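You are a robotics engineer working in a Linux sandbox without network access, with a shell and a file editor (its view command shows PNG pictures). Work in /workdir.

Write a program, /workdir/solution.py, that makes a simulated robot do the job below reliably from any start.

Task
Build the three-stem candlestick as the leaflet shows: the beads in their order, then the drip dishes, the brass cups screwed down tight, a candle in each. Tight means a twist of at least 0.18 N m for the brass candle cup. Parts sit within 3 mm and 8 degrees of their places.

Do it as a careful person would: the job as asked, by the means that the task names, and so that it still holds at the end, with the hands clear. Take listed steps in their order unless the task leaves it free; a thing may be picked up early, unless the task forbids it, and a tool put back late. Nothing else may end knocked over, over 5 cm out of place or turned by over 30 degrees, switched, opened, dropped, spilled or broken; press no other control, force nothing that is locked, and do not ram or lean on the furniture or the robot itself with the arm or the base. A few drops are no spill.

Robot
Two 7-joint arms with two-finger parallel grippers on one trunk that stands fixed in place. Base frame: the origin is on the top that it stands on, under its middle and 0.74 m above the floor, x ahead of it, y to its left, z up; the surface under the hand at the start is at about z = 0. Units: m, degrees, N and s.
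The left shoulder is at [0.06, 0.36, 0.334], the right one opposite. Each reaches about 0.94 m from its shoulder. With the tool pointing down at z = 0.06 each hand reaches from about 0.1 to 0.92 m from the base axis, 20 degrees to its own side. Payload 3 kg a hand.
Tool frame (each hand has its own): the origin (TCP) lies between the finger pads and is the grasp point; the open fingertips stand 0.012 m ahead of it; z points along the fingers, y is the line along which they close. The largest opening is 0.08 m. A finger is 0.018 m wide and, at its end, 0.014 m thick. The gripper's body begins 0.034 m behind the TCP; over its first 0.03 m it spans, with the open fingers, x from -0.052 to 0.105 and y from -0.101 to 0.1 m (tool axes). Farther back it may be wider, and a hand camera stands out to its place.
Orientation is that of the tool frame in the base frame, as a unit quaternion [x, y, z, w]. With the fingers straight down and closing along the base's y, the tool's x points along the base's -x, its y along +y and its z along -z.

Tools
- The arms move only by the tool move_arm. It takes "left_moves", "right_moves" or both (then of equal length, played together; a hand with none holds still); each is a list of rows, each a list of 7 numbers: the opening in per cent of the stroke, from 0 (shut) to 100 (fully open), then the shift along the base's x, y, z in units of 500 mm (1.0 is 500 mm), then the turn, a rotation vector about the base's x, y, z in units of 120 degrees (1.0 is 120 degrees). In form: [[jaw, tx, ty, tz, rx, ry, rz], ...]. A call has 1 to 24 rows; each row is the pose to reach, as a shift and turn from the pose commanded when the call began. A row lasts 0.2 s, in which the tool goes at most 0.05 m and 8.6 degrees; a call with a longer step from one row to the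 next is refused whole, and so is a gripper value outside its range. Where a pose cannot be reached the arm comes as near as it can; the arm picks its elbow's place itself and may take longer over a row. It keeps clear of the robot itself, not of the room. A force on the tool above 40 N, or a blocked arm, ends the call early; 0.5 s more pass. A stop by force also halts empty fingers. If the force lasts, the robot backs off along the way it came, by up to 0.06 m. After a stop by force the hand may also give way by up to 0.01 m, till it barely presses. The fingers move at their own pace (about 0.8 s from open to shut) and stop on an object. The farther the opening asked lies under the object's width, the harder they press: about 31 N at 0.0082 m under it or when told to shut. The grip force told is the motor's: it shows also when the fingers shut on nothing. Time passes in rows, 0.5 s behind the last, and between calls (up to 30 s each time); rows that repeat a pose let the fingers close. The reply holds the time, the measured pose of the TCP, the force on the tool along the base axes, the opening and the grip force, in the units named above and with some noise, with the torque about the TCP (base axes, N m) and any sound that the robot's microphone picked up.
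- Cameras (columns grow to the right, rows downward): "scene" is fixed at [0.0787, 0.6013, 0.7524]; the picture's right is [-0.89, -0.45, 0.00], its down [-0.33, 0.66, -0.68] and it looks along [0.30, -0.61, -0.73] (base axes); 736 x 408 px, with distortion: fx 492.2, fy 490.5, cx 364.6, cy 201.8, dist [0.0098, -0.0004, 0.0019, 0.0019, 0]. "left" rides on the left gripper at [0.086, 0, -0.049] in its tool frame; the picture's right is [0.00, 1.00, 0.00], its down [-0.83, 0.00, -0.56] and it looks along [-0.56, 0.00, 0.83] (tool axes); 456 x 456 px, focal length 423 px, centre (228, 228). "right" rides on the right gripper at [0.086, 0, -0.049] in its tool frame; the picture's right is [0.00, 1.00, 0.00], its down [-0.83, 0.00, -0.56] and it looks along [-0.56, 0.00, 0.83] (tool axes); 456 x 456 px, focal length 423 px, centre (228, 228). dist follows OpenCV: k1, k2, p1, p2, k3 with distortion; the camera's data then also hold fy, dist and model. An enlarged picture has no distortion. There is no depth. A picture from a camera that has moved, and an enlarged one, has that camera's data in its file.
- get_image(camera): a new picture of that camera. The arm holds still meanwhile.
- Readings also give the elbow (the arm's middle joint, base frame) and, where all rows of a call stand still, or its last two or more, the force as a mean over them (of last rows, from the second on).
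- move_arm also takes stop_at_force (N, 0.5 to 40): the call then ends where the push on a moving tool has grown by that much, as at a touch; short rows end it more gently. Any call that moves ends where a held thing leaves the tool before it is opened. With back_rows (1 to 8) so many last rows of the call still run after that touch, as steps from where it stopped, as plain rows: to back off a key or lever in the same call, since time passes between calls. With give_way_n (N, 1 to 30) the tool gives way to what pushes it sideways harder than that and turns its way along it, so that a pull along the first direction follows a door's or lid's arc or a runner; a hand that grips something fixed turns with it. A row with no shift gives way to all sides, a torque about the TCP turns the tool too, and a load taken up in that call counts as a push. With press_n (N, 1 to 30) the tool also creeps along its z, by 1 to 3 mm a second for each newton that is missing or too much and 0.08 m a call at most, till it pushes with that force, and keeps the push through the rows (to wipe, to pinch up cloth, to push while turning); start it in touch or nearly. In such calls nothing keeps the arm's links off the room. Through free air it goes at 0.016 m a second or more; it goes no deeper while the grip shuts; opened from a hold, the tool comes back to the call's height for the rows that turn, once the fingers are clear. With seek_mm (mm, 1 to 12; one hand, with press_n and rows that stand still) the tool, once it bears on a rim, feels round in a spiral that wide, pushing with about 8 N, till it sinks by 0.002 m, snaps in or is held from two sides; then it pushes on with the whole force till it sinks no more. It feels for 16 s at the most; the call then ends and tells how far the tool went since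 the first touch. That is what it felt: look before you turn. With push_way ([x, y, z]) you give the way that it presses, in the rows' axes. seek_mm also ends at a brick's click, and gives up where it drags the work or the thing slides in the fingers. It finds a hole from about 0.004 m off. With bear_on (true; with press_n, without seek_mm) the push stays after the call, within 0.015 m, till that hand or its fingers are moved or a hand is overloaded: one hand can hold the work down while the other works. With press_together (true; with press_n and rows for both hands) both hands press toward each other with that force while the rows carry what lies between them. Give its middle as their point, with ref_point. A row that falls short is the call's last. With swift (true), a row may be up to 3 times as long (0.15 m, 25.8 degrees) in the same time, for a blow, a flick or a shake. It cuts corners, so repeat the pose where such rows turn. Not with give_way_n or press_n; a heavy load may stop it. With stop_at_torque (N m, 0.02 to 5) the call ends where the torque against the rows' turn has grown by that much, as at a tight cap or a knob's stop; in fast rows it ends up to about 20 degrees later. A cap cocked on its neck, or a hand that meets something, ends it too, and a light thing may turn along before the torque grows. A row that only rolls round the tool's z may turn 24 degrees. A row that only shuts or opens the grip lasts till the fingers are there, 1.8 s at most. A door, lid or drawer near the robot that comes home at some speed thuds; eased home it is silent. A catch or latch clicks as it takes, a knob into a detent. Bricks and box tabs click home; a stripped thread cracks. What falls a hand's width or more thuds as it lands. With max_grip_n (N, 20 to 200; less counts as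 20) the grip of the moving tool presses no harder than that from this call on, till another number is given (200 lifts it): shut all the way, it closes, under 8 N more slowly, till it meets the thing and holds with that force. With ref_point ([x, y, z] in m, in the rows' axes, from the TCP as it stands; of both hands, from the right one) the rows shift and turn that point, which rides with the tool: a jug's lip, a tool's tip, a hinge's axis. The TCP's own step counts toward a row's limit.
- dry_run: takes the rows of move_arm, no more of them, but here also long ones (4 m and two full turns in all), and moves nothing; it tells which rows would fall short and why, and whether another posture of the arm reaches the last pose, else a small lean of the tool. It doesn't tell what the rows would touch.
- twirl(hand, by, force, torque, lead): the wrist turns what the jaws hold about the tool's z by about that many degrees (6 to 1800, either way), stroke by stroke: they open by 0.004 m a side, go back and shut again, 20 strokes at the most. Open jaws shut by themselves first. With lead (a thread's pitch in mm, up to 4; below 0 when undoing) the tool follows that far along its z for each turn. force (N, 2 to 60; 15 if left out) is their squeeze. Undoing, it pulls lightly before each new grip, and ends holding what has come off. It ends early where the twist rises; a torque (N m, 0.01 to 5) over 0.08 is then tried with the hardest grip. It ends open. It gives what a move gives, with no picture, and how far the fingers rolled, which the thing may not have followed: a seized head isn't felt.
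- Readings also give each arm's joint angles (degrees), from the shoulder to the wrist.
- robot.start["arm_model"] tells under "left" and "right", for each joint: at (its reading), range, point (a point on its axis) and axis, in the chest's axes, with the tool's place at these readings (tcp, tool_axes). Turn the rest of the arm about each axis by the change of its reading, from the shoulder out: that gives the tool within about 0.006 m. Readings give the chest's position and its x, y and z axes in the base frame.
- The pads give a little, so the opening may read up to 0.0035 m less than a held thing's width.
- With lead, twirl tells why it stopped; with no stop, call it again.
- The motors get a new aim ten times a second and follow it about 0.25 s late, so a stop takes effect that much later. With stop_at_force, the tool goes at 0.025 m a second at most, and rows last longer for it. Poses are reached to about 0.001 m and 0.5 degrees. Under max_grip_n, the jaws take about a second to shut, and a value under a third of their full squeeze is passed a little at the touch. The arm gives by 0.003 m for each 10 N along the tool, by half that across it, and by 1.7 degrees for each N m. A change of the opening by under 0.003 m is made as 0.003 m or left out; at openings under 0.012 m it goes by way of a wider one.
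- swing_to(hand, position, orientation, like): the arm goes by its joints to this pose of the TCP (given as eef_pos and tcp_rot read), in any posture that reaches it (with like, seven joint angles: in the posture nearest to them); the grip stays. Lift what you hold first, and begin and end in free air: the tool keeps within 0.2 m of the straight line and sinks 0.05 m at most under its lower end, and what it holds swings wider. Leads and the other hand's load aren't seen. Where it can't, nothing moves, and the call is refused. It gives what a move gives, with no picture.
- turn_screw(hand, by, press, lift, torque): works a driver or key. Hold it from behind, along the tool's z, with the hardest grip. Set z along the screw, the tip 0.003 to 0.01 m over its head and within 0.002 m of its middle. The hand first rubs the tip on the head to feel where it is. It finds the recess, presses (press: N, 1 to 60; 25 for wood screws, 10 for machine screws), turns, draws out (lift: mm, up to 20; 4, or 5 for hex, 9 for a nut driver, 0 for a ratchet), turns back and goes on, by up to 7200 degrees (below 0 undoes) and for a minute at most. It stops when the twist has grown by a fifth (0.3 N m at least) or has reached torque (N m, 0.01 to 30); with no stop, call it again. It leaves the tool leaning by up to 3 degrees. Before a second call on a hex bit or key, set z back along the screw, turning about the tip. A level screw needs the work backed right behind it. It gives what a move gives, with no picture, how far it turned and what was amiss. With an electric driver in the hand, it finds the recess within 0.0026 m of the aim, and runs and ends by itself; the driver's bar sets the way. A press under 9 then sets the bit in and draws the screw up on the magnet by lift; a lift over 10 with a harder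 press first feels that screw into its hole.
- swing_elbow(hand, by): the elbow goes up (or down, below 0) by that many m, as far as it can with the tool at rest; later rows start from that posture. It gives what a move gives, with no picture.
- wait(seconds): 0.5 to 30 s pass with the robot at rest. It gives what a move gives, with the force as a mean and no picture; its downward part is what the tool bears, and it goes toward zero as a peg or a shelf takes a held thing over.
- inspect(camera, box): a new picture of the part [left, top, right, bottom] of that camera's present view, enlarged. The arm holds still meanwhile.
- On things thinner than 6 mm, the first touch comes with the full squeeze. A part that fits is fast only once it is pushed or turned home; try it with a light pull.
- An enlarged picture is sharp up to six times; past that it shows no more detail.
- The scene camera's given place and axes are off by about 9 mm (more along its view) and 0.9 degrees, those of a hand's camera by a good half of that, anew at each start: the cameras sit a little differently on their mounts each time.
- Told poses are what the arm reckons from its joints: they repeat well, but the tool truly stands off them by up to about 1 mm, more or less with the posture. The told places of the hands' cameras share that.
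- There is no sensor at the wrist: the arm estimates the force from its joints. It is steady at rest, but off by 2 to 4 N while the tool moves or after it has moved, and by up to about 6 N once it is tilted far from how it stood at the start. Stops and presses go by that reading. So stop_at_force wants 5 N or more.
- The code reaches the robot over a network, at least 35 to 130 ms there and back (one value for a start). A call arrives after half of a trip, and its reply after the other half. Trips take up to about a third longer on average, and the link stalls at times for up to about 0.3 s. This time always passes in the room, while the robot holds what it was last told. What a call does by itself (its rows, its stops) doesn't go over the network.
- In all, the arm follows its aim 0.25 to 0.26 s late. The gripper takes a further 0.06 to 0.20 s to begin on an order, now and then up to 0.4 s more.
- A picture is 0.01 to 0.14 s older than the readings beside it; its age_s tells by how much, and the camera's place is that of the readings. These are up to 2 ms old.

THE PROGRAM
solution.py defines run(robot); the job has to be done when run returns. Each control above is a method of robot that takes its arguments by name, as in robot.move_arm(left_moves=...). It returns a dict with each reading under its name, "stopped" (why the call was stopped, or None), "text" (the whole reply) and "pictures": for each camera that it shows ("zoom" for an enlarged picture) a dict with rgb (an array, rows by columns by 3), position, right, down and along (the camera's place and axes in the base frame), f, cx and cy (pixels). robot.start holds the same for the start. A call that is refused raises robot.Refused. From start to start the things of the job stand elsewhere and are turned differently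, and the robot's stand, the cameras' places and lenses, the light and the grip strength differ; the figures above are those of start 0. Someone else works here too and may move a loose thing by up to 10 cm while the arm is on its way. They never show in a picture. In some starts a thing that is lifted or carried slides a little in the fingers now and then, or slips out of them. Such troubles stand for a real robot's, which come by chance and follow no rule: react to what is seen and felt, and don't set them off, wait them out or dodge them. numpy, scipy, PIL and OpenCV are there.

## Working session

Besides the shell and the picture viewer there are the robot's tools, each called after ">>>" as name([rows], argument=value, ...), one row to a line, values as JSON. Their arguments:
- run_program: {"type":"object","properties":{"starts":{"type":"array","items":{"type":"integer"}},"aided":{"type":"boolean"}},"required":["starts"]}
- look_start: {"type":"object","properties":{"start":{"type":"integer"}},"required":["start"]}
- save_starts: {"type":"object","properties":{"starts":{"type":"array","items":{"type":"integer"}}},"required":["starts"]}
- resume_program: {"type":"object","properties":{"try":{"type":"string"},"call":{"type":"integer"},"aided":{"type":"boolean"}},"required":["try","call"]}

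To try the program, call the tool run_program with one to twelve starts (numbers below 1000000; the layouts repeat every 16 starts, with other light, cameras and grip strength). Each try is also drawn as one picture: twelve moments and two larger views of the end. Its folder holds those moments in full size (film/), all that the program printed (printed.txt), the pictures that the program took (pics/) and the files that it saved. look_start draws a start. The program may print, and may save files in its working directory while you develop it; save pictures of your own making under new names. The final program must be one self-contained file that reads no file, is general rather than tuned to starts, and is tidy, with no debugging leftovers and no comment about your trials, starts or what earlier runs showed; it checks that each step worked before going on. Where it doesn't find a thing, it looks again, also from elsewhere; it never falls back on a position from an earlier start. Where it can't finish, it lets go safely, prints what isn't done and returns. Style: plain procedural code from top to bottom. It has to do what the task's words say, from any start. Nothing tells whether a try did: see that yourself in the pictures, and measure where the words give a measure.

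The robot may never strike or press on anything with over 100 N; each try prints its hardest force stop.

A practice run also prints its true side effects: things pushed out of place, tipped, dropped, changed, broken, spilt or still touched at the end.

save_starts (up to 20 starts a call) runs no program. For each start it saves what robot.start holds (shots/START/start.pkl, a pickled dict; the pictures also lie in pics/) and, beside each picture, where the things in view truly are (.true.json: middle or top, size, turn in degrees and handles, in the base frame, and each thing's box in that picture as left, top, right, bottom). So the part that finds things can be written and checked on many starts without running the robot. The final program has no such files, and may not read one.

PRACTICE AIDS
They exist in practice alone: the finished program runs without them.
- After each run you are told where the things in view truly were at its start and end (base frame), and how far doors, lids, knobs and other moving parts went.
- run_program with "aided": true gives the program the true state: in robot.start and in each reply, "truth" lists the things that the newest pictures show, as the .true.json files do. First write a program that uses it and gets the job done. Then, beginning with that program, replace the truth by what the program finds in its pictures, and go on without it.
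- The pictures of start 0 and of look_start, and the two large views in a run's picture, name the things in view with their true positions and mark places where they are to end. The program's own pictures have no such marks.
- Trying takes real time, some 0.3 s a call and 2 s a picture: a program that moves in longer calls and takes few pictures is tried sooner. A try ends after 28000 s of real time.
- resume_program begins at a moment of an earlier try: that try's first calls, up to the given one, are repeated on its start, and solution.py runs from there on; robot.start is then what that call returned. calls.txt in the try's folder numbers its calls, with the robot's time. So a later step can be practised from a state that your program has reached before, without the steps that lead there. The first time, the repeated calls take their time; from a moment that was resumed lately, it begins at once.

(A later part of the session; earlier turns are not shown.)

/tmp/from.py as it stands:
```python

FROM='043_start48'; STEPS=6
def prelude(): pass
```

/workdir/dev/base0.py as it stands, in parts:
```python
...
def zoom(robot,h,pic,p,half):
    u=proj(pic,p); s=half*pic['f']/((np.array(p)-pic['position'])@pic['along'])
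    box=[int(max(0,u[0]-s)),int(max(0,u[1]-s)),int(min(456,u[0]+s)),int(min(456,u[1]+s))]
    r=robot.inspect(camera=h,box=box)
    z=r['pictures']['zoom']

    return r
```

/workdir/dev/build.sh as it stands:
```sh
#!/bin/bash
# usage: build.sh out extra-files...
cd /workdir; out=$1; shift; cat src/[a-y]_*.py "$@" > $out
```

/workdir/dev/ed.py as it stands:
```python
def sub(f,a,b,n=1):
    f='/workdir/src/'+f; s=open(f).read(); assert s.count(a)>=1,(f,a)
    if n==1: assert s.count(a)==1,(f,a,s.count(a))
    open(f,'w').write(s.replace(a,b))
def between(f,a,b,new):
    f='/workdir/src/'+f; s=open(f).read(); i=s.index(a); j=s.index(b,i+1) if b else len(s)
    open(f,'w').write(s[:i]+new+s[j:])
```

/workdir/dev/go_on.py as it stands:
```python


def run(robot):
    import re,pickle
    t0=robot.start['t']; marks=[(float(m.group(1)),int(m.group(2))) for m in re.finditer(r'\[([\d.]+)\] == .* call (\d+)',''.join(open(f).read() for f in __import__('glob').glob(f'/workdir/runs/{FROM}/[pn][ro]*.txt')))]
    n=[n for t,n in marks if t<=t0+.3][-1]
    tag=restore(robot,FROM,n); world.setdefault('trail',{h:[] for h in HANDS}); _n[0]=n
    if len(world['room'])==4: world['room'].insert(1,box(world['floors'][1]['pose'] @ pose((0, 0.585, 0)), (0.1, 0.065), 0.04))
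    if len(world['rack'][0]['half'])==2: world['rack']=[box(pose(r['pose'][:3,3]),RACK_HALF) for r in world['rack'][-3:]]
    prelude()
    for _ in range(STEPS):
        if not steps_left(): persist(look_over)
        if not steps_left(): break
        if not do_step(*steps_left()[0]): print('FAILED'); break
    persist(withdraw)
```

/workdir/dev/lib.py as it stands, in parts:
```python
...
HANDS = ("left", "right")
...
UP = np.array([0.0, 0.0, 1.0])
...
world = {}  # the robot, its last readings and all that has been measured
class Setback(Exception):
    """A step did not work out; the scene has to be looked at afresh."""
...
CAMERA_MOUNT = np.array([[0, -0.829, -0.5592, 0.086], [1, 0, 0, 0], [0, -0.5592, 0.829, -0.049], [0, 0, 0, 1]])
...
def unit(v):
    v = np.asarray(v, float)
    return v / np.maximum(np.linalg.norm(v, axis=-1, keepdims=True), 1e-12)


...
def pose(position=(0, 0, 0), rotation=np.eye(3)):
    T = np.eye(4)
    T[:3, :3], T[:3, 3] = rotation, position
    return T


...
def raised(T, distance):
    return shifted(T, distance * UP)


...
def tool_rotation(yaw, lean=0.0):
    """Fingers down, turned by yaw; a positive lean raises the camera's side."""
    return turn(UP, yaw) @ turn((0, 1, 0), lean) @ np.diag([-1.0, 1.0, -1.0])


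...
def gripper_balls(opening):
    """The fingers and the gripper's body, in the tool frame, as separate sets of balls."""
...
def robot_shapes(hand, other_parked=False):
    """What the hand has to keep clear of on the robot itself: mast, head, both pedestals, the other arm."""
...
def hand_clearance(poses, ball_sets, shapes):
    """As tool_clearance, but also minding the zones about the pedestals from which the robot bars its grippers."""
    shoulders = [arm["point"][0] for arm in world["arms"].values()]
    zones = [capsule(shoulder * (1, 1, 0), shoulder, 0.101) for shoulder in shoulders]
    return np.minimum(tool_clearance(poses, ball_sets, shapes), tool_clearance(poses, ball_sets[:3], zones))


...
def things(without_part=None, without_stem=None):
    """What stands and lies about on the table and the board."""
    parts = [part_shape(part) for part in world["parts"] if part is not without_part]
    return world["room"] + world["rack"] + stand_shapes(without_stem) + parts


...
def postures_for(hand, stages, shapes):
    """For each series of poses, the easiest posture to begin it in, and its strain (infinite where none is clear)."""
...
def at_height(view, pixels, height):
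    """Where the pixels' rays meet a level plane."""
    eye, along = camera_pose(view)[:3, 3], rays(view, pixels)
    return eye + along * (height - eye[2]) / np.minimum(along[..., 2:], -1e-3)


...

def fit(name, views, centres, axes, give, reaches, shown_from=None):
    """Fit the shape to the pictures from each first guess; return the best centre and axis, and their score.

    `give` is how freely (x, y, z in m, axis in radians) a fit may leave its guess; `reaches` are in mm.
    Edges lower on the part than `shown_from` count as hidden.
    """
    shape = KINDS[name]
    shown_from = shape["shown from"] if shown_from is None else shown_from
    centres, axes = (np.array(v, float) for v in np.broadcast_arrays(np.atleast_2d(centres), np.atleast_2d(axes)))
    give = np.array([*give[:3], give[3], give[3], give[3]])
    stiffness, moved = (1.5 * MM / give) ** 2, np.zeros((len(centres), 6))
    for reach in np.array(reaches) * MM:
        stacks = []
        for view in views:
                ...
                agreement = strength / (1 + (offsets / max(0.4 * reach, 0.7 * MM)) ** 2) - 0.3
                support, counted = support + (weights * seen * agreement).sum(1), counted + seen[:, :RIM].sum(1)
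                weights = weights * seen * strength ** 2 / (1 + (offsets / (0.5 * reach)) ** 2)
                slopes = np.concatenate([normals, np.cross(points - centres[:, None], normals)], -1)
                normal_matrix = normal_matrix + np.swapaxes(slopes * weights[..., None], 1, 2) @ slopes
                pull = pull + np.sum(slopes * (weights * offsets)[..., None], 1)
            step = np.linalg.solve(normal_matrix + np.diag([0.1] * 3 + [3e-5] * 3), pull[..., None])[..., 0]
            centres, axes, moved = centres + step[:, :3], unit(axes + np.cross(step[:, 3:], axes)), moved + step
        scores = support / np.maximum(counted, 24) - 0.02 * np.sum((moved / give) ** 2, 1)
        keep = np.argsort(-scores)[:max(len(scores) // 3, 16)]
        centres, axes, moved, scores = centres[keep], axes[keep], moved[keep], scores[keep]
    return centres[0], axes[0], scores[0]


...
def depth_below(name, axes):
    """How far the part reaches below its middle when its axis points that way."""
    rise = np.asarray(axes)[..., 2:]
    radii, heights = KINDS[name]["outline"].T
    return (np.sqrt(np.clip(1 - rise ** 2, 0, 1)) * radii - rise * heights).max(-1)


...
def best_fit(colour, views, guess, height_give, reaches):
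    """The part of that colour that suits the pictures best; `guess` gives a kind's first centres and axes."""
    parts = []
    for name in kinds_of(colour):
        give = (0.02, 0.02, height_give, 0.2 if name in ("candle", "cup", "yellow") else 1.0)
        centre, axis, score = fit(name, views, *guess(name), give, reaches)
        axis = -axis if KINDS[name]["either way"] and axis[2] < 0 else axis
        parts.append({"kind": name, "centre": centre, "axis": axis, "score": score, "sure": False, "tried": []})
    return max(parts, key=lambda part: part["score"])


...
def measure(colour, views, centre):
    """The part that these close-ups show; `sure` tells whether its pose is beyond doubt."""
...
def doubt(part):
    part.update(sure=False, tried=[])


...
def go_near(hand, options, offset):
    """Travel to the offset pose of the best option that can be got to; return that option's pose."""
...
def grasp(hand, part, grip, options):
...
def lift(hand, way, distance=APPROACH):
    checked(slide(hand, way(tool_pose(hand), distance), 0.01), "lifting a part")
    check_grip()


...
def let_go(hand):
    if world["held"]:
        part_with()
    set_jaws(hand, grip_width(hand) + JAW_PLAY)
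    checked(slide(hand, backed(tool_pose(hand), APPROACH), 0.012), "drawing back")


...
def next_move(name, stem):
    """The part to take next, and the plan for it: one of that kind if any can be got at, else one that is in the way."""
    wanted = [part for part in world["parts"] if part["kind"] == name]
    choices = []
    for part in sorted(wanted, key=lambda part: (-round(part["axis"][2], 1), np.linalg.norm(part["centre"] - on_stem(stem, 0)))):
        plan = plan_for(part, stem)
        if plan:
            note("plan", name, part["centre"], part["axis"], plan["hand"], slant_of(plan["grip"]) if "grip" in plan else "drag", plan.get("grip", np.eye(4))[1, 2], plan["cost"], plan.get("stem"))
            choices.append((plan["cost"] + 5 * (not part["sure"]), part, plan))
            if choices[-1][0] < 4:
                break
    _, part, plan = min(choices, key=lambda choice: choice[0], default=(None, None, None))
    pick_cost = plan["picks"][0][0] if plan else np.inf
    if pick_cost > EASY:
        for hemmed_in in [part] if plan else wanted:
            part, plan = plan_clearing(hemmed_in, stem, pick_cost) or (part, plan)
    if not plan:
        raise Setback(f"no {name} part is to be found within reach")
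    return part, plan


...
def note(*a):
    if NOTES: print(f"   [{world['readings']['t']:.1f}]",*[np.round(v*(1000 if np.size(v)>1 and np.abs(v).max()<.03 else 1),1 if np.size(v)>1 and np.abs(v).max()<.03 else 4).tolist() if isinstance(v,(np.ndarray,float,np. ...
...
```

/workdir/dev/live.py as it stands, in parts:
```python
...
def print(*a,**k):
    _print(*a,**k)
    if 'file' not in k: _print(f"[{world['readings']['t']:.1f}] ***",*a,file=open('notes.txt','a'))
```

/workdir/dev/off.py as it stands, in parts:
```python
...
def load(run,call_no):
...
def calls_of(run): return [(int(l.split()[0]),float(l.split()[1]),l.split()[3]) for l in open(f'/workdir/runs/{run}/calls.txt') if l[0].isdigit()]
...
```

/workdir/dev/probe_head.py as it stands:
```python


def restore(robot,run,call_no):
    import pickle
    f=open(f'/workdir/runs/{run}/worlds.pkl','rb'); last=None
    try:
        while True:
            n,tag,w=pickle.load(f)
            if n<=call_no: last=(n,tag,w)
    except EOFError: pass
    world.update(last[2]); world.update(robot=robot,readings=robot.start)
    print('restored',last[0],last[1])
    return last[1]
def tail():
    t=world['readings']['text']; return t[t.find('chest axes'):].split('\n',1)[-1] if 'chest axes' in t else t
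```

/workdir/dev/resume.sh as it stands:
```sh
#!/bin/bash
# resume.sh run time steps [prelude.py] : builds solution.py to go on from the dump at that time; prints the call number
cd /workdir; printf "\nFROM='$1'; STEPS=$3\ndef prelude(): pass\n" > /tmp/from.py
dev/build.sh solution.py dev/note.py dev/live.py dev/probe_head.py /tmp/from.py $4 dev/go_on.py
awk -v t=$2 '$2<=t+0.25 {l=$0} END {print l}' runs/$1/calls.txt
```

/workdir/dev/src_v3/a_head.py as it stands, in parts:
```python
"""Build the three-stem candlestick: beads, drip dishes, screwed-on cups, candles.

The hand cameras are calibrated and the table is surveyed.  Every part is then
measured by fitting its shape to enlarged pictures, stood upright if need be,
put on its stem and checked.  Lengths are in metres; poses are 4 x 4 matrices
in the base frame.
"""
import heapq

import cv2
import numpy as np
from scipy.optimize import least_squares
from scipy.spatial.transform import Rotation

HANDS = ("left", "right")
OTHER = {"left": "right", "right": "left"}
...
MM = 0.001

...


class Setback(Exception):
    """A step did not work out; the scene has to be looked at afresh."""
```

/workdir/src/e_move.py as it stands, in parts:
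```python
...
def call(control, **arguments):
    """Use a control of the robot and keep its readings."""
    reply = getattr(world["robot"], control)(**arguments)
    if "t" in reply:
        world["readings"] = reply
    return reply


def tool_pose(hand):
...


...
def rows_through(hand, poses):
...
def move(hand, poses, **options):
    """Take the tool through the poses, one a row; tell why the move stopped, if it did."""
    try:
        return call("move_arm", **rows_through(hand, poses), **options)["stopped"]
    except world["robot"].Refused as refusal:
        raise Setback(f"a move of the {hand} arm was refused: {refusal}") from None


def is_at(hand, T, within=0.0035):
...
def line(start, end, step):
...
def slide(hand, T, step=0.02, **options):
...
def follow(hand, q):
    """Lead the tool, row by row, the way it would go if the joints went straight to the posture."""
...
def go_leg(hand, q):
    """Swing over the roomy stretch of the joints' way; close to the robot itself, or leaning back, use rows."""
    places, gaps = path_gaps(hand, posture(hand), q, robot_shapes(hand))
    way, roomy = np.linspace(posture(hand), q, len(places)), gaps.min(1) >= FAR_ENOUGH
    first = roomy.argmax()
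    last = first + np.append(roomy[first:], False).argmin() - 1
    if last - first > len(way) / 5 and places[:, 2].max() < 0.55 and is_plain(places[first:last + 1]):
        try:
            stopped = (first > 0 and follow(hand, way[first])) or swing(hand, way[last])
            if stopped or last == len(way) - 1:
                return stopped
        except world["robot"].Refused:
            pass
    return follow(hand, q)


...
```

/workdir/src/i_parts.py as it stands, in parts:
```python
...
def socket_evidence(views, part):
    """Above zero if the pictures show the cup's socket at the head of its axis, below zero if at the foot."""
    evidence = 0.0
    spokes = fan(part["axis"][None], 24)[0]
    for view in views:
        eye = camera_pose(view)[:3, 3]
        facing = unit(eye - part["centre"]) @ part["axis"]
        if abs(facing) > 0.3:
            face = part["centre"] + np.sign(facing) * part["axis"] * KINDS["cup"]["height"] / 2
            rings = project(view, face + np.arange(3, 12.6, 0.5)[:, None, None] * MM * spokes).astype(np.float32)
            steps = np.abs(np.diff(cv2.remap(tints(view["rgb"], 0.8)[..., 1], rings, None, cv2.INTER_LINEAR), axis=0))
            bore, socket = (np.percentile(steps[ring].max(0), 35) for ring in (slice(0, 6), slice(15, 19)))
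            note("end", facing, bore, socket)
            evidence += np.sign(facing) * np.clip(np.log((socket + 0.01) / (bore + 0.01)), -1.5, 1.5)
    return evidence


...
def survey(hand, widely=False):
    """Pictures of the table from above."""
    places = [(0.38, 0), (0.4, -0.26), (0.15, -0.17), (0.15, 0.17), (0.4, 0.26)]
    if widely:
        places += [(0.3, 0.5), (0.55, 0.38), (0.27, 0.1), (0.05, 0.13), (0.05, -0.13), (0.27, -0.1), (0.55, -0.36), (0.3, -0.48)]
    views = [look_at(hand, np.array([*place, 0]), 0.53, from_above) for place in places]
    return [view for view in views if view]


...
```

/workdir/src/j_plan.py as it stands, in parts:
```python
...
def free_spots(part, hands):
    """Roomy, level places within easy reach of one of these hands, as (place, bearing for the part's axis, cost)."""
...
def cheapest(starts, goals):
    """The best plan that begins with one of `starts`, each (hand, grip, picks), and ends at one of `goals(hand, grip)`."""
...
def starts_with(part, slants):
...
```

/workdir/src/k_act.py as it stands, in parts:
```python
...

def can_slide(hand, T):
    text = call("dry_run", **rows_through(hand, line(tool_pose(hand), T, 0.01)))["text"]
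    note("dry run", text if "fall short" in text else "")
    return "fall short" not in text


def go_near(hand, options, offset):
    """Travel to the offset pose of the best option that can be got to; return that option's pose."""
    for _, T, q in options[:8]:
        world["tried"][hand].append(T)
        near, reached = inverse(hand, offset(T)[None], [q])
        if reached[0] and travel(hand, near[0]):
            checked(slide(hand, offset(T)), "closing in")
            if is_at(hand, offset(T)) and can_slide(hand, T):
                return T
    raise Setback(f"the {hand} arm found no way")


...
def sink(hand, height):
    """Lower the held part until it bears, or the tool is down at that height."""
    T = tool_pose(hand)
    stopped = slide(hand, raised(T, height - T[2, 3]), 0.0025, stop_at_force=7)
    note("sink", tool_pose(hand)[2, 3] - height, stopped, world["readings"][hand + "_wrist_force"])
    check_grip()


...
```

>>> resume_program(try="043_start48", call=534, aided=true)

```text
start 48: the program ran to its end; ended at 1884 s after 733 calls; force stops 0; side effects: none; picture: runs/048_start48/film.png
truly, at the start (base frame, m): green barrel bead middle [0.434, 0.318, 0.029], turned -92.0 degrees; blue round bead middle [0.467, 0.07, 0.028], turned 14.0 degrees; drip dish middle [0.275, 0.049, 0.02], turned 88.0 degrees; purple spindle bead middle [0.361, 0.172, 0.028], turned 43.0 degrees; yellow drum bead middle [0.367, -0.29, 0.027], turned -1.0 degrees; orange disc bead middle [0.368, 0.26, 0.023], turned -157.0 degrees; drip dish middle [0.196, 0.159, 0.012], turned -102.0 degrees; green barrel bead middle [0.472, -0.106, 0.029], turned -157.0 degrees; blue round bead middle [0.489, 0.162, 0.028], turned 164.0 degrees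; drip dish middle [0.246, -0.119, 0.02], turned -80.0 degrees; red candle middle [0.28, -0.175, 0.053], turned -90.0 degrees; red candle middle [0.28, -0.225, 0.053], turned -90.0 degrees; red candle middle [0.28, -0.275, 0.053], turned -90.0 degrees; brass candle cup middle [0.293, 0.155, 0.026], turned 0.0 degrees; brass candle cup middle [0.278, 0.204, 0.026], turned -4.0 degrees; brass candle cup middle [0.189, 0.288, 0.014], turned 58.0 degrees
truly, at the end (base frame, m): green barrel bead middle [0.385, 0.09, 0.059], turned 78.0 degrees; blue round bead middle [0.385, -0.09, 0.092], turned 14.0 degrees; drip dish middle [0.385, -0.09, 0.116], turned 101.0 degrees; purple spindle bead middle [0.384, 0.0, 0.058], turned -7.0 degrees; yellow drum bead middle [0.385, -0.001, 0.089], turned 22.0 degrees; orange disc bead middle [0.384, 0.0, 0.115], turned -67.0 degrees; drip dish middle [0.385, 0.091, 0.116], turned 176.0 degrees; green barrel bead middle [0.385, -0.09, 0.059], turned 161.0 degrees; blue round bead middle [0.385, 0.09, 0.092], turned 14.0 degrees; drip dish middle [0.387, -0.213, 0.02], turned 150.0 degrees; red candle middle [0.28, -0.175, 0.053], turned -90.0 degrees; red candle middle [0.28, -0.225, 0.053], turned -90.0 degrees; red candle middle [0.28, -0.275, 0.053], turned -90.0 degrees; brass candle cup middle [0.414, 0.279, 0.029], turned 150.0 degrees; brass candle cup middle [0.395, -0.284, 0.029], turned -48.0 degrees; brass candle cup middle [0.189, 0.288, 0.014], turned 58.0 degrees
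restored 534 ('advance', 'dish', 0)
cup now [0.31438544 0.27790898 0.02519993] [ 0.99997647 -0.00456797 -0.00511833]
cup now [ 0.3948628  -0.28345706  0.029246  ] [-0.00338786  0.00309986  0.99998946]
cup now [0.41267434 0.27992271 0.03054798] [ 0.02514753 -0.02347354  0.99940812]
dish dropped [ 0.36775382 -0.19627597  0.0880294 ] [ 0.71448516 -0.60926202 -0.34396328]
dish for stem 1: the left arm was stopped on its way: stopped (left hand): the held thing left the tool; the commanded pose is now the measured one
dish for stem 1: stopped while lifting a part: stopped in row 5 (right hand): the held thing left the tool; the commanded pose is now the measured one
dish for stem 2: no dish part is to be found within reach
dish for stem 2: no dish part is to be found within reach
dish for stem 2: no dish part is to be found within reach
dish for stem 2: no dish part is to be found within reach
dish for stem 2: no dish part is to be found within reach
dish for stem 2: no dish part is to be found within reach
dish for stem 2: no dish part is to be found within reach
dish for stem 2: no dish part is to be found within reach
dish for stem 2: no dish part is to be found within reach
FAILED
```

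```bash
cd /workdir && grep -E "\*\*\*|plan |NEWPOS|==|study" runs/048_start48/notes.txt | cut -c1-190 | awk 'NR>12 && NR<=110'
```

```text
   [697.1] NEWPOS 535 brass candle cup [0.189, 0.288, 0.014] 58.0 90
   [701.3] NEWPOS 540 candlestick board [0.355, 0.0, 0.014] -90.0 0
   [705.4] NEWPOS 543 orange t-shirt [0.364, 0.582, 0.032] None None
   [718.8] NEWPOS 551 brass candle cup [0.315, 0.277, 0.026] -91.0 90
[720.2] *** cup now [0.31438544 0.27790898 0.02519993] [ 0.99997647 -0.00456797 -0.00511833]
   [750.0] NEWPOS 571 brass candle cup [0.395, -0.284, 0.029] -48.0 180
[751.4] *** cup now [ 0.3948628  -0.28345706  0.029246  ] [-0.00338786  0.00309986  0.99998946]
   [783.5] NEWPOS 592 brass candle cup [0.414, 0.279, 0.029] 150.0 180
[784.9] *** cup now [0.41267434 0.27992271 0.03054798] [ 0.02514753 -0.02347354  0.99940812]
   [817.8] NEWPOS 612 drip dish [0.387, -0.213, 0.02] 150.0 180
[819.2] *** dish dropped [ 0.36775382 -0.19627597  0.0880294 ] [ 0.71448516 -0.60926202 -0.34396328]
   [819.2] == advance dish 0 call 613
   [826.2] study right cup [0.4133, 0.2792, 0.029] [-0.0, -0.0, -1.0] 0.6545 False
   [832.0] study right cup [0.4131, 0.2789, 0.029] [-0.0, -0.0, -1.0] 0.6111 True
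   [850.3] study left yellow [0.3975, -0.2858, 0.027] [0.0, 0.0, 1.0] 0.5619 False
   [855.7] study left cup [0.3959, -0.2843, 0.029] [-0.0, -0.0, -1.0] 0.5865 True
   [859.8] study left dish [0.3827, -0.2001, 0.0306] [0.7306, -0.3749, -0.5707] 0.0384 False
   [865.6] study left dish [0.3881, -0.2124, 0.0118] [0.0074, 0.0073, 0.9999] 0.5079 True
   [865.6] plan dish [0.2747, 0.0487, 0.02] [0.0, 0.0, 1.0] left 0.0 0.0 0.1558 0
   [886.0] NEWPOS 654 drip dish [0.308, 0.01, 0.02] 8.0 0
[886.0] *** dish for stem 1: the left arm was stopped on its way: stopped (left hand): the held thing left the tool; the commanded pose is now the measured one
   [886.0] == recover dish 0 call 654
   [936.4] == advance dish 0 call 696
   [960.1] study right dish [0.3066, 0.0094, 0.0222] [-0.1289, -0.0043, 0.9916] 0.6789 False
   [969.3] study right dish [0.3075, 0.0094, 0.02] [0.0, 0.0, 1.0] 0.7958 True
   [969.3] plan dish [0.3075, 0.0094, 0.02] [0.0, 0.0, 1.0] right -20.0 0.0 0.5172 None
   [1003.6] NEWPOS 730 drip dish [0.314, 0.216, 0.02] 98.0 0
   [1005.0] == advance dish 0 call 731
   [1008.2] study right dish [0.3136, 0.216, 0.02] [0.0, 0.0, 1.0] 0.8752 False
   [1013.8] study right dish [0.3135, 0.2159, 0.02] [0.0, 0.0, 1.0] 0.8766 True
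   [1013.8] plan dish [0.3135, 0.2159, 0.02] [0.0, 0.0, 1.0] right 0.0 0.0 0.0915 0
[1031.8] *** dish for stem 1: stopped while lifting a part: stopped in row 5 (right hand): the held thing left the tool; the commanded pose is now the measured one
   [1031.8] == recover dish 0 call 750
   [1122.8] == advance dish 0 call 820
   [1149.9] study right dish [0.3134, 0.2156, 0.02] [0.0, 0.0, 1.0] 0.8688 False
   [1155.3] study right dish [0.3137, 0.2156, 0.02] [0.0, 0.0, 1.0] 0.8466 True
   [1155.3] plan dish [0.3137, 0.2156, 0.02] [0.0, 0.0, 1.0] right 0.0 0.0 0.0927 0
   [1193.1] == advance dish 2 call 858
   [1193.1] plan dish [0.1958, 0.1586, 0.0133] [-0.3299, -0.0069, 0.944] right 0.0 0.0 0.1692 2
   [1229.8] == advance dish 1 call 888
[1229.8] *** dish for stem 2: no dish part is to be found within reach
   [1229.8] == recover dish 1 call 888
   [1261.9] == advance dish 1 call 911
   [1270.5] study right cup [0.414, 0.2793, 0.029] [-0.0, -0.0, -1.0] 0.6444 False
   [1276.4] study right cup [0.4134, 0.2793, 0.029] [-0.0, -0.0, -1.0] 0.6535 True
[1276.4] *** dish for stem 2: no dish part is to be found within reach
   [1276.4] == recover dish 1 call 919
   [1344.9] == advance dish 1 call 968
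[1344.9] *** dish for stem 2: no dish part is to be found within reach
   [1344.9] == recover dish 1 call 968
   [1431.6] == advance dish 1 call 1018
[1431.6] *** dish for stem 2: no dish part is to be found within reach
   [1431.6] == recover dish 1 call 1018
   [1517.8] == advance dish 1 call 1068
[1517.8] *** dish for stem 2: no dish part is to be found within reach
   [1517.8] == recover dish 1 call 1068
   [1603.2] == advance dish 1 call 1118
[1603.2] *** dish for stem 2: no dish part is to be found within reach
   [1603.2] == recover dish 1 call 1118
   [1689.2] == advance dish 1 call 1166
[1689.2] *** dish for stem 2: no dish part is to be found within reach
   [1689.2] == recover dish 1 call 1166
   [1775.4] == advance dish 1 call 1215
[1775.4] *** dish for stem 2: no dish part is to be found within reach
   [1775.4] == recover dish 1 call 1215
   [1858.7] == advance dish 1 call 1265
[1858.7] *** dish for stem 2: no dish part is to be found within reach
[1858.7] *** FAILED
```

```bash
cd /workdir && python3 - <<'E'
exec(open('dev/ed.py').read())
sub('g_fit.py','def fit(name, views, centres, axes, give, reaches, shown_from=None):','def fit(name, views, centres, axes, give, reaches, shown_from=None, floor=-1.0):')
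sub('g_fit.py','''    Edges lower on the part than `shown_from` count as hidden.
''','''    Edges lower on the part than `shown_from` count as hidden, and a fit that sinks under `floor` scores less.
''')
sub('g_fit.py','''0.02 * np.sum((moved / give) ** 2, 1)
''','''0.02 * np.sum((moved / give) ** 2, 1)
        scores -= 60 * np.clip(floor - 0.003 + depth_below(name, axes) - centres[:, 2], 0, None)
''')
sub('i_parts.py','''        centre, axis, score = fit(name, views, *guess(name), give, reaches)
''','''        centres, axes = guess(name)
        floor = np.min(centres[:, 2] - depth_below(name, axes))
        centre, axis, score = fit(name, views, centres, axes, give, reaches, floor=floor)
''')
sub('l_job.py','''    if not plan:
        raise Setback(f"no''','''    if not plan:
        for part in wanted:
            doubt(part)
        raise Setback(f"no''')
E
dev/build.sh dev/lib.py dev/note.py; cat > /tmp/a2.py <<'E'
exec(open('/workdir/dev/off.py').read())
run='048_start48'
print(calls_of(run)[:3], calls_of(run)[-1])
import glob
F=sorted([f for f in glob.glob(f'/workdir/runs/{run}/pics/*zoom.json') if 'true' not in f],key=lambda f:int(os.path.basename(f).split('_')[0]))
print(len(F),F[:30])
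print([(c,t) for c,t,k in calls_of(run) if k=='inspect' and 677<t<870])
E
python3 /tmp/a2.py
```

```text
[(1, 1.2, 'move_arm'), (2, 3.2, 'move_arm'), (3, 5.7, 'swing_to')] (1267, 1884.1, 'swing_to')
60 ['/workdir/runs/048_start48/pics/584_zoom.json', '/workdir/runs/048_start48/pics/591_zoom.json', '/workdir/runs/048_start48/pics/611_zoom.json', '/workdir/runs/048_start48/pics/632_zoom.json', '/workdir/runs/048_start48/pics/655_zoom.json', '/workdir/runs/048_start48/pics/671_zoom.json', '/workdir/runs/048_start48/pics/675_zoom.json', '/workdir/runs/048_start48/pics/683_zoom.json', '/workdir/runs/048_start48/pics/687_zoom.json', '/workdir/runs/048_start48/pics/691_zoom.json', '/workdir/runs/048_start48/pics/695_zoom.json', '/workdir/runs/048_start48/pics/703_zoom.json', '/workdir/runs/048_start48/pics/716_zoom.json', '/workdir/runs/048_start48/pics/717_zoom.json', '/workdir/runs/048_start48/pics/720_zoom.json', '/workdir/runs/048_start48/pics/724_zoom.json', '/workdir/runs/048_start48/pics/728_zoom.json', '/workdir/runs/048_start48/pics/732_zoom.json', '/workdir/runs/048_start48/pics/736_zoom.json', '/workdir/runs/048_start48/pics/761_zoom.json', '/workdir/runs/048_start48/pics/767_zoom.json', '/workdir/runs/048_start48/pics/775_zoom.json', '/workdir/runs/048_start48/pics/792_zoom.json', '/workdir/runs/048_start48/pics/796_zoom.json', '/workdir/runs/048_start48/pics/803_zoom.json', '/workdir/runs/048_start48/pics/815_zoom.json', '/workdir/runs/048_start48/pics/816_zoom.json', '/workdir/runs/048_start48/pics/819_zoom.json', '/workdir/runs/048_start48/pics/823_zoom.json', '/workdir/runs/048_start48/pics/827_zoom.json']
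[(534, 677.5), (541, 701.5), (560, 728.7), (580, 762.3), (602, 799.2), (618, 826.4), (622, 832.2), (629, 850.5), (633, 855.9), (637, 860.0), (641, 865.8)]
```

```bash
cd /workdir && cat > /tmp/a2.py <<'E'
exec(open('/workdir/dev/off.py').read())
run='048_start48'
F=sorted([f for f in glob.glob(f'/workdir/runs/{run}/pics/*zoom.json') if 'true' not in f],key=lambda f:int(os.path.basename(f).split('_')[0]))
load(run,613)
def V(f,hand):
    d=json.load(open(f)); rgb=cv2.imread(f[:-4]+'png')[...,::-1].copy()
    T=pose(d['position'],Rotation.from_matrix(np.column_stack([d['right'],d['down'],d['along']])).as_matrix())
    return {'hand':hand,'rgb':rgb,'told':T,'f':d['f'],'middle':np.array([d['cx'],d['cy']])-.5,'tool':T@np.linalg.inv(CAMERA_MOUNT),'opening':.06}
for f in F[:14]:
    v=V(f,'left'); print(os.path.basename(f),at_height(v,np.array(v['rgb'].shape[:2])/2,.02))
c=np.array([0.36775382,-0.19627597,0.0880294]); views=[]
for n in (691,695):
    views.append(V(f'/workdir/runs/{run}/pics/{n}_zoom.json','left')); p=measure('white',views,c); c=p['centre']; print(p)
E
python3 /tmp/a2.py
```

```text
584_zoom.json [0.437 0.037 0.02 ]
591_zoom.json [0.28  0.211 0.02 ]
611_zoom.json [0.297 0.281 0.02 ]
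632_zoom.json [0.295 0.152 0.02 ]
655_zoom.json [ 0.244 -0.12   0.02 ]
671_zoom.json [0.416 0.286 0.02 ]
675_zoom.json [0.408 0.279 0.02 ]
683_zoom.json [ 0.396 -0.288  0.02 ]
687_zoom.json [ 0.392 -0.287  0.02 ]
691_zoom.json [ 0.32  -0.196  0.02 ]
695_zoom.json [ 0.384 -0.206  0.02 ]
703_zoom.json [0.273 0.049 0.02 ]
716_zoom.json [0.415 0.113 0.02 ]
717_zoom.json [0.422 0.001 0.02 ]
{'kind': 'dish', 'centre': array([ 0.377, -0.208,  0.04 ]), 'axis': array([ 0.693, -0.593, -0.41 ]), 'score': np.float64(-0.03913101821090875), 'sure': np.False_, 'tried': []}
{'kind': 'dish', 'centre': array([ 0.387, -0.212,  0.02 ]), 'axis': array([-0., -0., -1.]), 'score': np.float64(0.5859453154329354), 'sure': np.True_, 'tried': []}
```

```bash
cd /workdir && dev/resume.sh 043_start48 677.3 6 /tmp/prel2.py
```

```text
534 677.5 s inspect
```

>>> resume_program(try="043_start48", call=534, aided=true)

```text
start 48: the program ran to its end; ended at 1901 s after 564 calls; force stops 0; side effects: none; picture: runs/049_start48/film.png
truly, at the start (base frame, m): green barrel bead middle [0.434, 0.318, 0.029], turned -92.0 degrees; blue round bead middle [0.467, 0.07, 0.028], turned 14.0 degrees; drip dish middle [0.275, 0.049, 0.02], turned 88.0 degrees; purple spindle bead middle [0.361, 0.172, 0.028], turned 43.0 degrees; yellow drum bead middle [0.367, -0.29, 0.027], turned -1.0 degrees; orange disc bead middle [0.368, 0.26, 0.023], turned -157.0 degrees; drip dish middle [0.196, 0.159, 0.012], turned -102.0 degrees; green barrel bead middle [0.472, -0.106, 0.029], turned -157.0 degrees; blue round bead middle [0.489, 0.162, 0.028], turned 164.0 degrees; drip dish middle [0.246, -0.119, 0.02], turned -80.0 degrees; red candle middle [0.28, -0.175, 0.053], turned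 -90.0 degrees; red candle middle [0.28, -0.225, 0.053], turned -90.0 degrees; red candle middle [0.28, -0.275, 0.053], turned -90.0 degrees; brass candle cup middle [0.293, 0.155, 0.026], turned 0.0 degrees; brass candle cup middle [0.278, 0.204, 0.026], turned -4.0 degrees; brass candle cup middle [0.189, 0.288, 0.014], turned 58.0 degrees
truly, at the end (base frame, m): green barrel bead middle [0.385, 0.09, 0.059], turned 77.0 degrees; blue round bead middle [0.384, -0.09, 0.092], turned 13.0 degrees; drip dish middle [0.384, -0.09, 0.116], turned -62.0 degrees; purple spindle bead middle [0.384, 0.0, 0.058], turned -7.0 degrees; yellow drum bead middle [0.384, 0.0, 0.089], turned 21.0 degrees; orange disc bead middle [0.384, 0.0, 0.115], turned -67.0 degrees; drip dish middle [0.385, 0.091, 0.116], turned 175.0 degrees; green barrel bead middle [0.383, -0.09, 0.059], turned 161.0 degrees; blue round bead middle [0.385, 0.09, 0.092], turned 14.0 degrees; drip dish middle [0.383, 0.0, 0.134], turned 131.0 degrees; red candle middle [0.28, -0.175, 0.053], turned -90.0 degrees; red candle middle [0.28, -0.225, 0.053], turned -90.0 degrees; red candle middle [0.28, -0.275, 0.053], turned -90.0 degrees; brass candle cup middle [0.385, 0.091, 0.131], turned 16.0 degrees; brass candle cup middle [0.384, 0.001, 0.149], turned -34.0 degrees; brass candle cup middle [0.384, -0.089, 0.131], turned 56.0 degrees
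restored 534 ('advance', 'dish', 0)
cup now [0.31440559 0.27810764 0.02530262] [ 9.99999625e-01 -6.38705913e-04 -5.85055265e-04]
cup now [ 0.39540229 -0.28444325  0.02966801] [ 6.03911726e-04 -4.36588290e-03  9.99990287e-01]
cup now [0.41342267 0.27852201 0.029666  ] [ 0.02252599 -0.01974481  0.99955126]
dish dropped [ 0.36800213 -0.19652188  0.088065  ] [ 0.72247779 -0.60156338 -0.34080398]
dish for stem 2: no dish part is to be found within reach
```

```bash
cd /workdir && grep -E "\*\*\*|plan |NEWPOS|==|study|twirl" runs/049_start48/notes.txt | cut -c1-190 | awk 'NR>22 && NR<=130'
```

```text
[822.2] *** dish dropped [ 0.36800213 -0.19652188  0.088065  ] [ 0.72247779 -0.60156338 -0.34080398]
   [822.2] == advance dish 0 call 613
   [828.5] study right cup [0.4129, 0.2795, 0.029] [-0.0, -0.0, -1.0] 0.6437 False
   [834.3] study right cup [0.4127, 0.279, 0.029] [-0.0, -0.0, -1.0] 0.6156 True
   [853.4] study left yellow [0.3982, -0.2866, 0.027] [0.0, 0.0, 1.0] 0.5574 False
   [859.4] study left cup [0.3964, -0.2855, 0.029] [-0.0, -0.0, -1.0] 0.5783 True
   [863.5] study left dish [0.3585, -0.1867, 0.0374] [-0.2168, 0.9088, 0.3566] -0.0698 False
   [869.0] study left dish [0.3487, -0.1744, 0.0366] [-0.9173, 0.3828, -0.1093] -0.0122 False
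   [869.0] plan dish [0.2747, 0.0487, 0.02] [0.0, 0.0, 1.0] left 0.0 0.0 0.1558 0
   [905.9] == advance dish 2 call 671
   [905.9] plan dish [0.1958, 0.1586, 0.0133] [-0.3299, -0.0069, 0.944] right 0.0 0.0 0.8692 2
   [951.8] == advance dish 1 call 705
[951.8] *** dish for stem 2: no dish part is to be found within reach
   [951.8] == recover dish 1 call 705
   [980.4] == advance dish 1 call 729
   [1000.7] study left dish [0.3372, -0.169, 0.0221] [0.016, 0.1239, 0.9922] 0.6238 False
   [1007.3] study left dish [0.3368, -0.1708, 0.02] [0.0, 0.0, 1.0] 0.9329 True
   [1022.1] study right cup [0.4133, 0.2801, 0.029] [-0.0, -0.0, -1.0] 0.5377 False
   [1028.1] study right cup [0.4127, 0.2793, 0.029] [-0.0, -0.0, -1.0] 0.5802 True
   [1028.1] plan dish [0.3368, -0.1708, 0.02] [0.0, 0.0, 1.0] left 0.0 0.0 3.5383 1
   [1082.0] == advance cup 0 call 786
   [1082.0] plan cup [0.1887, 0.2873, 0.0134] [-0.5262, -0.8503, 0.0] right -114.0 0.9153 3.7115 None
   [1126.6] NEWPOS 808 brass candle cup [0.254, 0.18, 0.026] 151.0 90
   [1128.0] == advance cup 0 call 809
   [1131.0] study right cup [0.2535, 0.1798, 0.0254] [-0.5257, -0.8506, -0.0] 0.3609 False
   [1136.8] study right cup [0.254, 0.1798, 0.0254] [-0.4947, -0.8691, 0.0] 0.5154 True
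   [1136.8] plan cup [0.254, 0.1798, 0.0254] [-0.4947, -0.8691, 0.0] right 70.0 0.0 2.2076 None
   [1166.4] NEWPOS 836 brass candle cup [0.252, 0.002, 0.029] 130.0 0
   [1167.8] == advance cup 0 call 837
   [1186.4] study left cup [0.253, 0.0019, 0.029] [0.0, 0.0, 1.0] 0.6795 False
   [1191.7] study left cup [0.2525, 0.0015, 0.029] [0.0, 0.0, 1.0] 0.6318 True
   [1191.7] plan cup [0.2525, 0.0015, 0.029] [0.0, 0.0, 1.0] left 0.0 0.0 2.0602 0
   [1290.2] twirl [0.3857, -0.089, 0.1429] fingers rolled: 940.0
   [1328.8] twirl [0.3841, -0.0897, 0.1418] fingers rolled: 312.0
   [1340.3] == advance cup 2 call 887
   [1340.3] plan cup [0.4127, 0.2793, 0.029] [-0.0, -0.0, -1.0] left 140.0 0.0 3.8622 None
   [1390.9] NEWPOS 908 brass candle cup [0.276, 0.179, 0.026] -50.0 90
   [1392.3] == advance cup 2 call 909
   [1406.9] study right cup [0.2757, 0.1786, 0.0254] [-0.7615, -0.6481, 0.0] 0.3556 False
   [1412.2] study right cup [0.2759, 0.1785, 0.0254] [-0.7612, -0.6485, -0.0] 0.5417 True
   [1412.2] plan cup [0.2759, 0.1785, 0.0254] [-0.7612, -0.6485, -0.0] right -42.0 0.0 1.6064 None
   [1446.5] NEWPOS 943 brass candle cup [0.253, -0.061, 0.029] -11.0 0
   [1447.9] == advance cup 2 call 944
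   [1463.4] study left cup [0.2533, -0.0608, 0.029] [0.0, 0.0, 1.0] 0.6952 False
   [1469.2] study left cup [0.2531, -0.0611, 0.029] [0.0, 0.0, 1.0] 0.6777 True
   [1469.2] plan cup [0.2531, -0.0611, 0.029] [0.0, 0.0, 1.0] left 0.0 0.0 2.0499 2
   [1567.8] twirl [0.385, 0.0908, 0.1421] fingers rolled: 960.0
   [1605.8] twirl [0.3845, 0.0908, 0.1404] fingers rolled: 312.0
   [1616.4] == advance cup 1 call 995
   [1616.4] plan cup [0.3964, -0.2855, 0.029] [-0.0, -0.0, -1.0] right 140.0 0.0 5.1315 None
   [1676.0] NEWPOS 1016 brass candle cup [0.278, 0.175, 0.026] 130.0 90
   [1677.4] == advance cup 1 call 1017
   [1681.9] study right cup [0.2792, 0.1731, 0.0254] [0.7326, 0.6807, -0.0] 0.3399 False
   [1687.2] study right cup [0.2793, 0.1727, 0.0254] [-0.7368, -0.6761, 0.0] 0.5182 True
   [1687.2] plan cup [0.2793, 0.1727, 0.0254] [-0.7368, -0.6761, 0.0] right -42.0 0.0 1.6401 None
   [1721.6] == advance cup 1 call 1046
   [1736.7] study left cup [0.2528, -0.0599, 0.029] [0.0, 0.0, 1.0] 0.6975 False
   [1742.5] study left cup [0.2527, -0.0598, 0.029] [0.0, 0.0, 1.0] 0.6666 True
   [1742.5] plan cup [0.2527, -0.0598, 0.029] [0.0, 0.0, 1.0] left 0.0 0.0 2.0204 1
   [1834.3] twirl [0.3843, 0.0009, 0.1615] fingers rolled: 960.0
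   [1884.6] twirl [0.3841, 0.0011, 0.1594] fingers rolled: 492.0
```

```bash
cd /workdir && cat > /tmp/prel3.py <<'E'

def prelude():
    for part in [p for p in world['parts'] if p['kind']=='dish' and p['axis'][2]>.99]:
        spots=free_spots(part,HANDS)
        def goals(hand,grip):
            poses=np.array([pose(place+z*UP,tool_rotation(h,88)) for place,h,_ in spots for z in (.055,.065,.075)])
            shapes=robot_shapes(hand,True)+things(part)+world['floors']
            poses=poses[hand_clearance(poses,gripper_balls(.07),shapes)>.004]
            q,c=postures_for(hand,[poses],shapes); c=c+100*poses[:,2,3]
            return [(c[i],poses[i],q[i]) for i in np.argsort(c) if np.isfinite(c[i])]
        plan=cheapest(starts_with(part,(-30,-33)),goals)
        if not plan: print('cannot flip'); continue
        h=plan['hand']; grasp(h,part,plan['grip'],plan['picks']); lift(h,backed); go_near(h,plan['goals'],lambda T:T); let_go(h)
        print('dish dropped',part['centre'],part['axis'])
E
dev/resume.sh 043_start48 677.3 3 /tmp/prel3.py
```

```text
534 677.5 s inspect
```

>>> resume_program(try="043_start48", call=534, aided=true)

```text
start 48: the program ran to its end; ended at 1209 s after 349 calls; force stops 0; side effects: none; picture: runs/050_start48/film.png
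truly, at the start (base frame, m): green barrel bead middle [0.434, 0.318, 0.029], turned -92.0 degrees; blue round bead middle [0.467, 0.07, 0.028], turned 14.0 degrees; drip dish middle [0.275, 0.049, 0.02], turned 88.0 degrees; purple spindle bead middle [0.361, 0.172, 0.028], turned 43.0 degrees; yellow drum bead middle [0.367, -0.29, 0.027], turned -1.0 degrees; orange disc bead middle [0.368, 0.26, 0.023], turned -157.0 degrees; drip dish middle [0.196, 0.159, 0.012], turned -102.0 degrees; green barrel bead middle [0.472, -0.106, 0.029], turned -157.0 degrees; blue round bead middle [0.489, 0.162, 0.028], turned 164.0 degrees; drip dish middle [0.246, -0.119, 0.02], turned -80.0 degrees; red candle middle [0.28, -0.175, 0.053], turned -90.0 degrees; red candle middle [0.28, -0.225, 0.053], turned -90.0 degrees; red candle middle [0.28, -0.275, 0.053], turned -90.0 degrees; brass candle cup middle [0.293, 0.155, 0.026], turned 0.0 degrees; brass candle cup middle [0.278, 0.204, 0.026], turned -4.0 degrees; brass candle cup middle [0.189, 0.288, 0.014], turned 58.0 degrees
truly, at the end (base frame, m): green barrel bead middle [0.385, 0.09, 0.059], turned 78.0 degrees; blue round bead middle [0.385, -0.09, 0.092], turned 14.0 degrees; drip dish middle [0.384, 0.0, 0.134], turned -143.0 degrees; purple spindle bead middle [0.384, 0.0, 0.058], turned -7.0 degrees; yellow drum bead middle [0.385, -0.001, 0.089], turned 22.0 degrees; orange disc bead middle [0.384, 0.0, 0.115], turned -67.0 degrees; drip dish middle [0.384, -0.09, 0.116], turned -124.0 degrees; green barrel bead middle [0.385, -0.09, 0.059], turned 161.0 degrees; blue round bead middle [0.385, 0.09, 0.092], turned 14.0 degrees; drip dish middle [0.385, 0.09, 0.116], turned 49.0 degrees; red candle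 middle [0.28, -0.175, 0.053], turned -90.0 degrees; red candle middle [0.28, -0.225, 0.053], turned -90.0 degrees; red candle middle [0.28, -0.275, 0.053], turned -90.0 degrees; brass candle cup middle [0.295, 0.154, 0.026], turned -27.0 degrees; brass candle cup middle [0.279, 0.201, 0.026], turned -80.0 degrees; brass candle cup middle [0.189, 0.288, 0.014], turned 58.0 degrees
restored 534 ('advance', 'dish', 0)
dish dropped [ 0.4285789  -0.25722523  0.07827363] [ 0.67791113 -0.56766393 -0.46711257]
dish dropped [0.13244676 0.2268263  0.07651937] [ 0.1547582  -0.86930887 -0.46941665]
dish for stem 3: the right arm was stopped on its way: stopped (right hand): the held thing left the tool; the commanded pose is now the measured one
dish for stem 2: no dish part is to be found within reach
```

```bash
cd /workdir && grep -E "\*\*\*|plan |NEWPOS|==|study|twirl" runs/050_start48/notes.txt | cut -c1-190 | awk 'NR>12 && NR<=90'
```

```text
   [679.5] NEWPOS 535 brass candle cup [0.189, 0.288, 0.014] 58.0 90
   [688.1] NEWPOS 541 candlestick board [0.355, 0.0, 0.014] -90.0 0
   [706.8] NEWPOS 552 drip dish [0.447, -0.272, 0.02] 149.0 180
[708.2] *** dish dropped [ 0.4285789  -0.25722523  0.07827363] [ 0.67791113 -0.56766393 -0.46711257]
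   [750.3] NEWPOS 573 orange t-shirt [0.364, 0.582, 0.032] None None
   [753.0] NEWPOS 577 drip dish [0.137, 0.197, 0.008] 62.0 180
[754.4] *** dish dropped [0.13244676 0.2268263  0.07651937] [ 0.1547582  -0.86930887 -0.46941665]
   [754.4] == advance dish 0 call 578
   [760.3] study left dish [0.4437, -0.2598, 0.038] [-0.4091, 0.8655, 0.2891] 0.0886 False
   [764.5] study left dish [0.4477, -0.2717, 0.02] [-0.0, -0.0, -1.0] 0.5085 True
   [779.3] study right dish [0.1346, 0.2279, 0.0268] [0.822, 0.067, -0.5656] -0.2288 False
   [787.1] study right dish [0.1316, 0.2155, 0.0276] [0.6908, -0.718, -0.0856] -0.1897 False
   [787.1] plan dish [0.1958, 0.1586, 0.0133] [-0.3299, -0.0069, 0.944] right 0.0 0.0 0.1998 0
   [825.4] == advance dish 2 call 634
   [825.4] plan dish [0.4477, -0.2717, 0.02] [-0.0, -0.0, -1.0] right 150.0 0.0 3.1752 None
   [857.5] NEWPOS 646 drip dish [0.461, -0.289, 0.02] -52.0 0
[857.5] *** dish for stem 3: the right arm was stopped on its way: stopped (right hand): the held thing left the tool; the commanded pose is now the measured one
   [857.5] == recover dish 2 call 646
   [913.4] == advance dish 2 call 690
   [935.1] study left dish [0.4597, -0.2854, 0.0251] [0.0276, -0.068, 0.9973] 0.6331 False
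   [940.8] study left dish [0.4617, -0.2886, 0.02] [0.0, 0.0, 1.0] 1.0091 True
   [945.0] study left dish [0.4494, -0.3231, 0.0281] [0.0208, 0.9501, -0.3114] -0.1347 False
   [951.5] study left dish [0.4485, -0.3088, 0.0475] [-0.904, -0.4189, -0.0855] -0.0657 False
   [951.5] plan dish [0.4617, -0.2886, 0.02] [0.0, 0.0, 1.0] left 0.0 0.0 0.1136 2
   [987.4] == advance dish 1 call 738
[987.4] *** dish for stem 2: no dish part is to be found within reach
   [987.4] == recover dish 1 call 738
   [1011.0] == advance dish 1 call 759
   [1031.1] study right dish [-0.0375, 0.0899, 0.0254] [-0.9328, 0.0058, 0.3604] 0.0385 False
   [1046.6] study right dish [0.1369, 0.1965, 0.008] [-0.0, -0.0, -1.0] 0.2989 False
   [1054.1] study right dish [0.1368, 0.1966, 0.008] [-0.0, -0.0, -1.0] 0.2936 False
   [1063.9] study right dish [0.137, 0.1967, 0.008] [-0.0, -0.0, -1.0] 0.2972 False
   [1072.2] study right dish [0.1369, 0.1966, 0.008] [-0.0, -0.0, -1.0] 0.2945 False
   [1087.7] study left dish [0.1373, 0.1971, 0.008] [-0.0, -0.0, -1.0] 0.4501 False
   [1092.2] study left dish [0.137, 0.1973, 0.008] [-0.0, -0.0, -1.0] 0.4202 False
   [1095.9] study left dish [0.1372, 0.1974, 0.008] [-0.0, -0.0, -1.0] 0.3825 False
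   [1099.4] study left dish [0.1371, 0.1973, 0.008] [-0.0, -0.0, -1.0] 0.4007 False
   [1099.4] plan dish [0.1371, 0.1973, 0.008] [-0.0, -0.0, -1.0] left 150.0 0.0 3.3551 None
   [1147.3] NEWPOS 838 drip dish [0.427, 0.271, 0.02] -120.0 0
   [1148.8] == advance dish 1 call 839
   [1163.1] study right dish [0.4103, 0.2602, 0.0379] [0.7004, 0.645, 0.3058] 0.0013 False
   [1168.8] study right dish [0.4263, 0.2708, 0.0222] [-0.1248, 0.038, 0.9915] 0.5245 True
   [1168.8] plan dish [0.4263, 0.2708, 0.0222] [-0.1248, 0.038, 0.9915] right 0.0 0.0 0.3043 1
```

```bash
cd /workdir; grep -h "SOUND" runs/04*/notes.txt | sed 's/.*SOUND//' | sort | uniq -c; python3 - <<'E'
exec(open('dev/ed.py').read())
sub('a_head.py','''looked at afresh."""
''','''looked at afresh."""


class Refusal(Setback):
    """The robot would not carry out a call."""
''')
sub('e_move.py','''    reply = getattr(world["robot"], control)(**arguments)
''','''    try:
        reply = getattr(world["robot"], control)(**arguments)
    except world["robot"].Refused as reason:
        raise Refusal(f"{control} was refused: {reason}") from None
''')
sub('e_move.py','''    try:
        return call("move_arm", **rows_through(hand, poses), **options)["stopped"]
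    except world["robot"].Refused as refusal:
        raise Setback(f"a move of the {hand} arm was refused: {refusal}") from None
''','''    return call("move_arm", **rows_through(hand, poses), **options)["stopped"]
''')
sub('e_move.py','''        except world["robot"].Refused:
            pass
''','''        except Refusal:
            return follow(hand, q)
''')
between('k_act.py','def can_slide','def go_near','''def can_slide(hand, T):
    return "fall short" not in call("dry_run", **rows_through(hand, line(tool_pose(hand), T, 0.01)))["text"]


''')
sub('k_act.py','''    stopped = slide(hand, raised(T, height - T[2, 3]), 0.0025, stop_at_force=7)
    note("sink", tool_pose(hand)[2, 3] - height, stopped, world''','''    slide(hand, raised(T, height - T[2, 3]), 0.0025, stop_at_force=7)
    note("sink", tool_pose(hand)[2, 3] - height, world["readings"]["stopped"], world''')
sub('i_parts.py','''        facing = unit(eye - part["centre"]) @ part["axis"]
        if abs(facing) > 0.3:
            face = part["centre"] + np.sign(facing) *''','''        end_on = unit(eye - part["centre"]) @ part["axis"]
        if abs(end_on) > 0.3:
            face = part["centre"] + np.sign(end_on) *''')
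sub('i_parts.py','note("end", facing,','note("end", end_on,')
sub('i_parts.py','evidence += np.sign(facing)','evidence += np.sign(end_on)')
sub('i_parts.py','''    return [view for view in views if view]
''','''    if not any(views):
        raise Setback(f"the {hand} arm found no place to look from")
    return [view for view in views if view]
''')
E
cat > dev/final.sh <<'E'
#!/bin/bash
# final build: the source without the notes
cd /workdir; cat src/[a-y]_*.py | grep -vE '^\s*(note\(|truth_)' | python3 -c "
import sys,re
s=sys.stdin.read()
s=re.sub(r'\n{4,}','\n\n\n',s)
s=re.sub(r'\n+(# -{3,})',r'\n\n\n\1',s)
open('${1:-solution.py}','w').write(s.rstrip()+'\n')"
E
chmod +x dev/final.sh; dev/final.sh /tmp/final.py; wc /tmp/final.py; python3 -m pyflakes /tmp/final.py 2>&1 | head; python3 -m pycodestyle --version 2>&1 | head -1; awk 'length>120 {n++} END {print n}' /tmp/final.py; awk 'length>120 {print FILENAME":"FNR": "length}' src/*.py | wc -l; grep -n "note(\|truth" /tmp/final.py
```

```text
     14  ['heard: thud']
 1924 11565 90998 /tmp/final.py
python3.13: No module named pyflakes
python3.13: No module named pycodestyle
41
44
```

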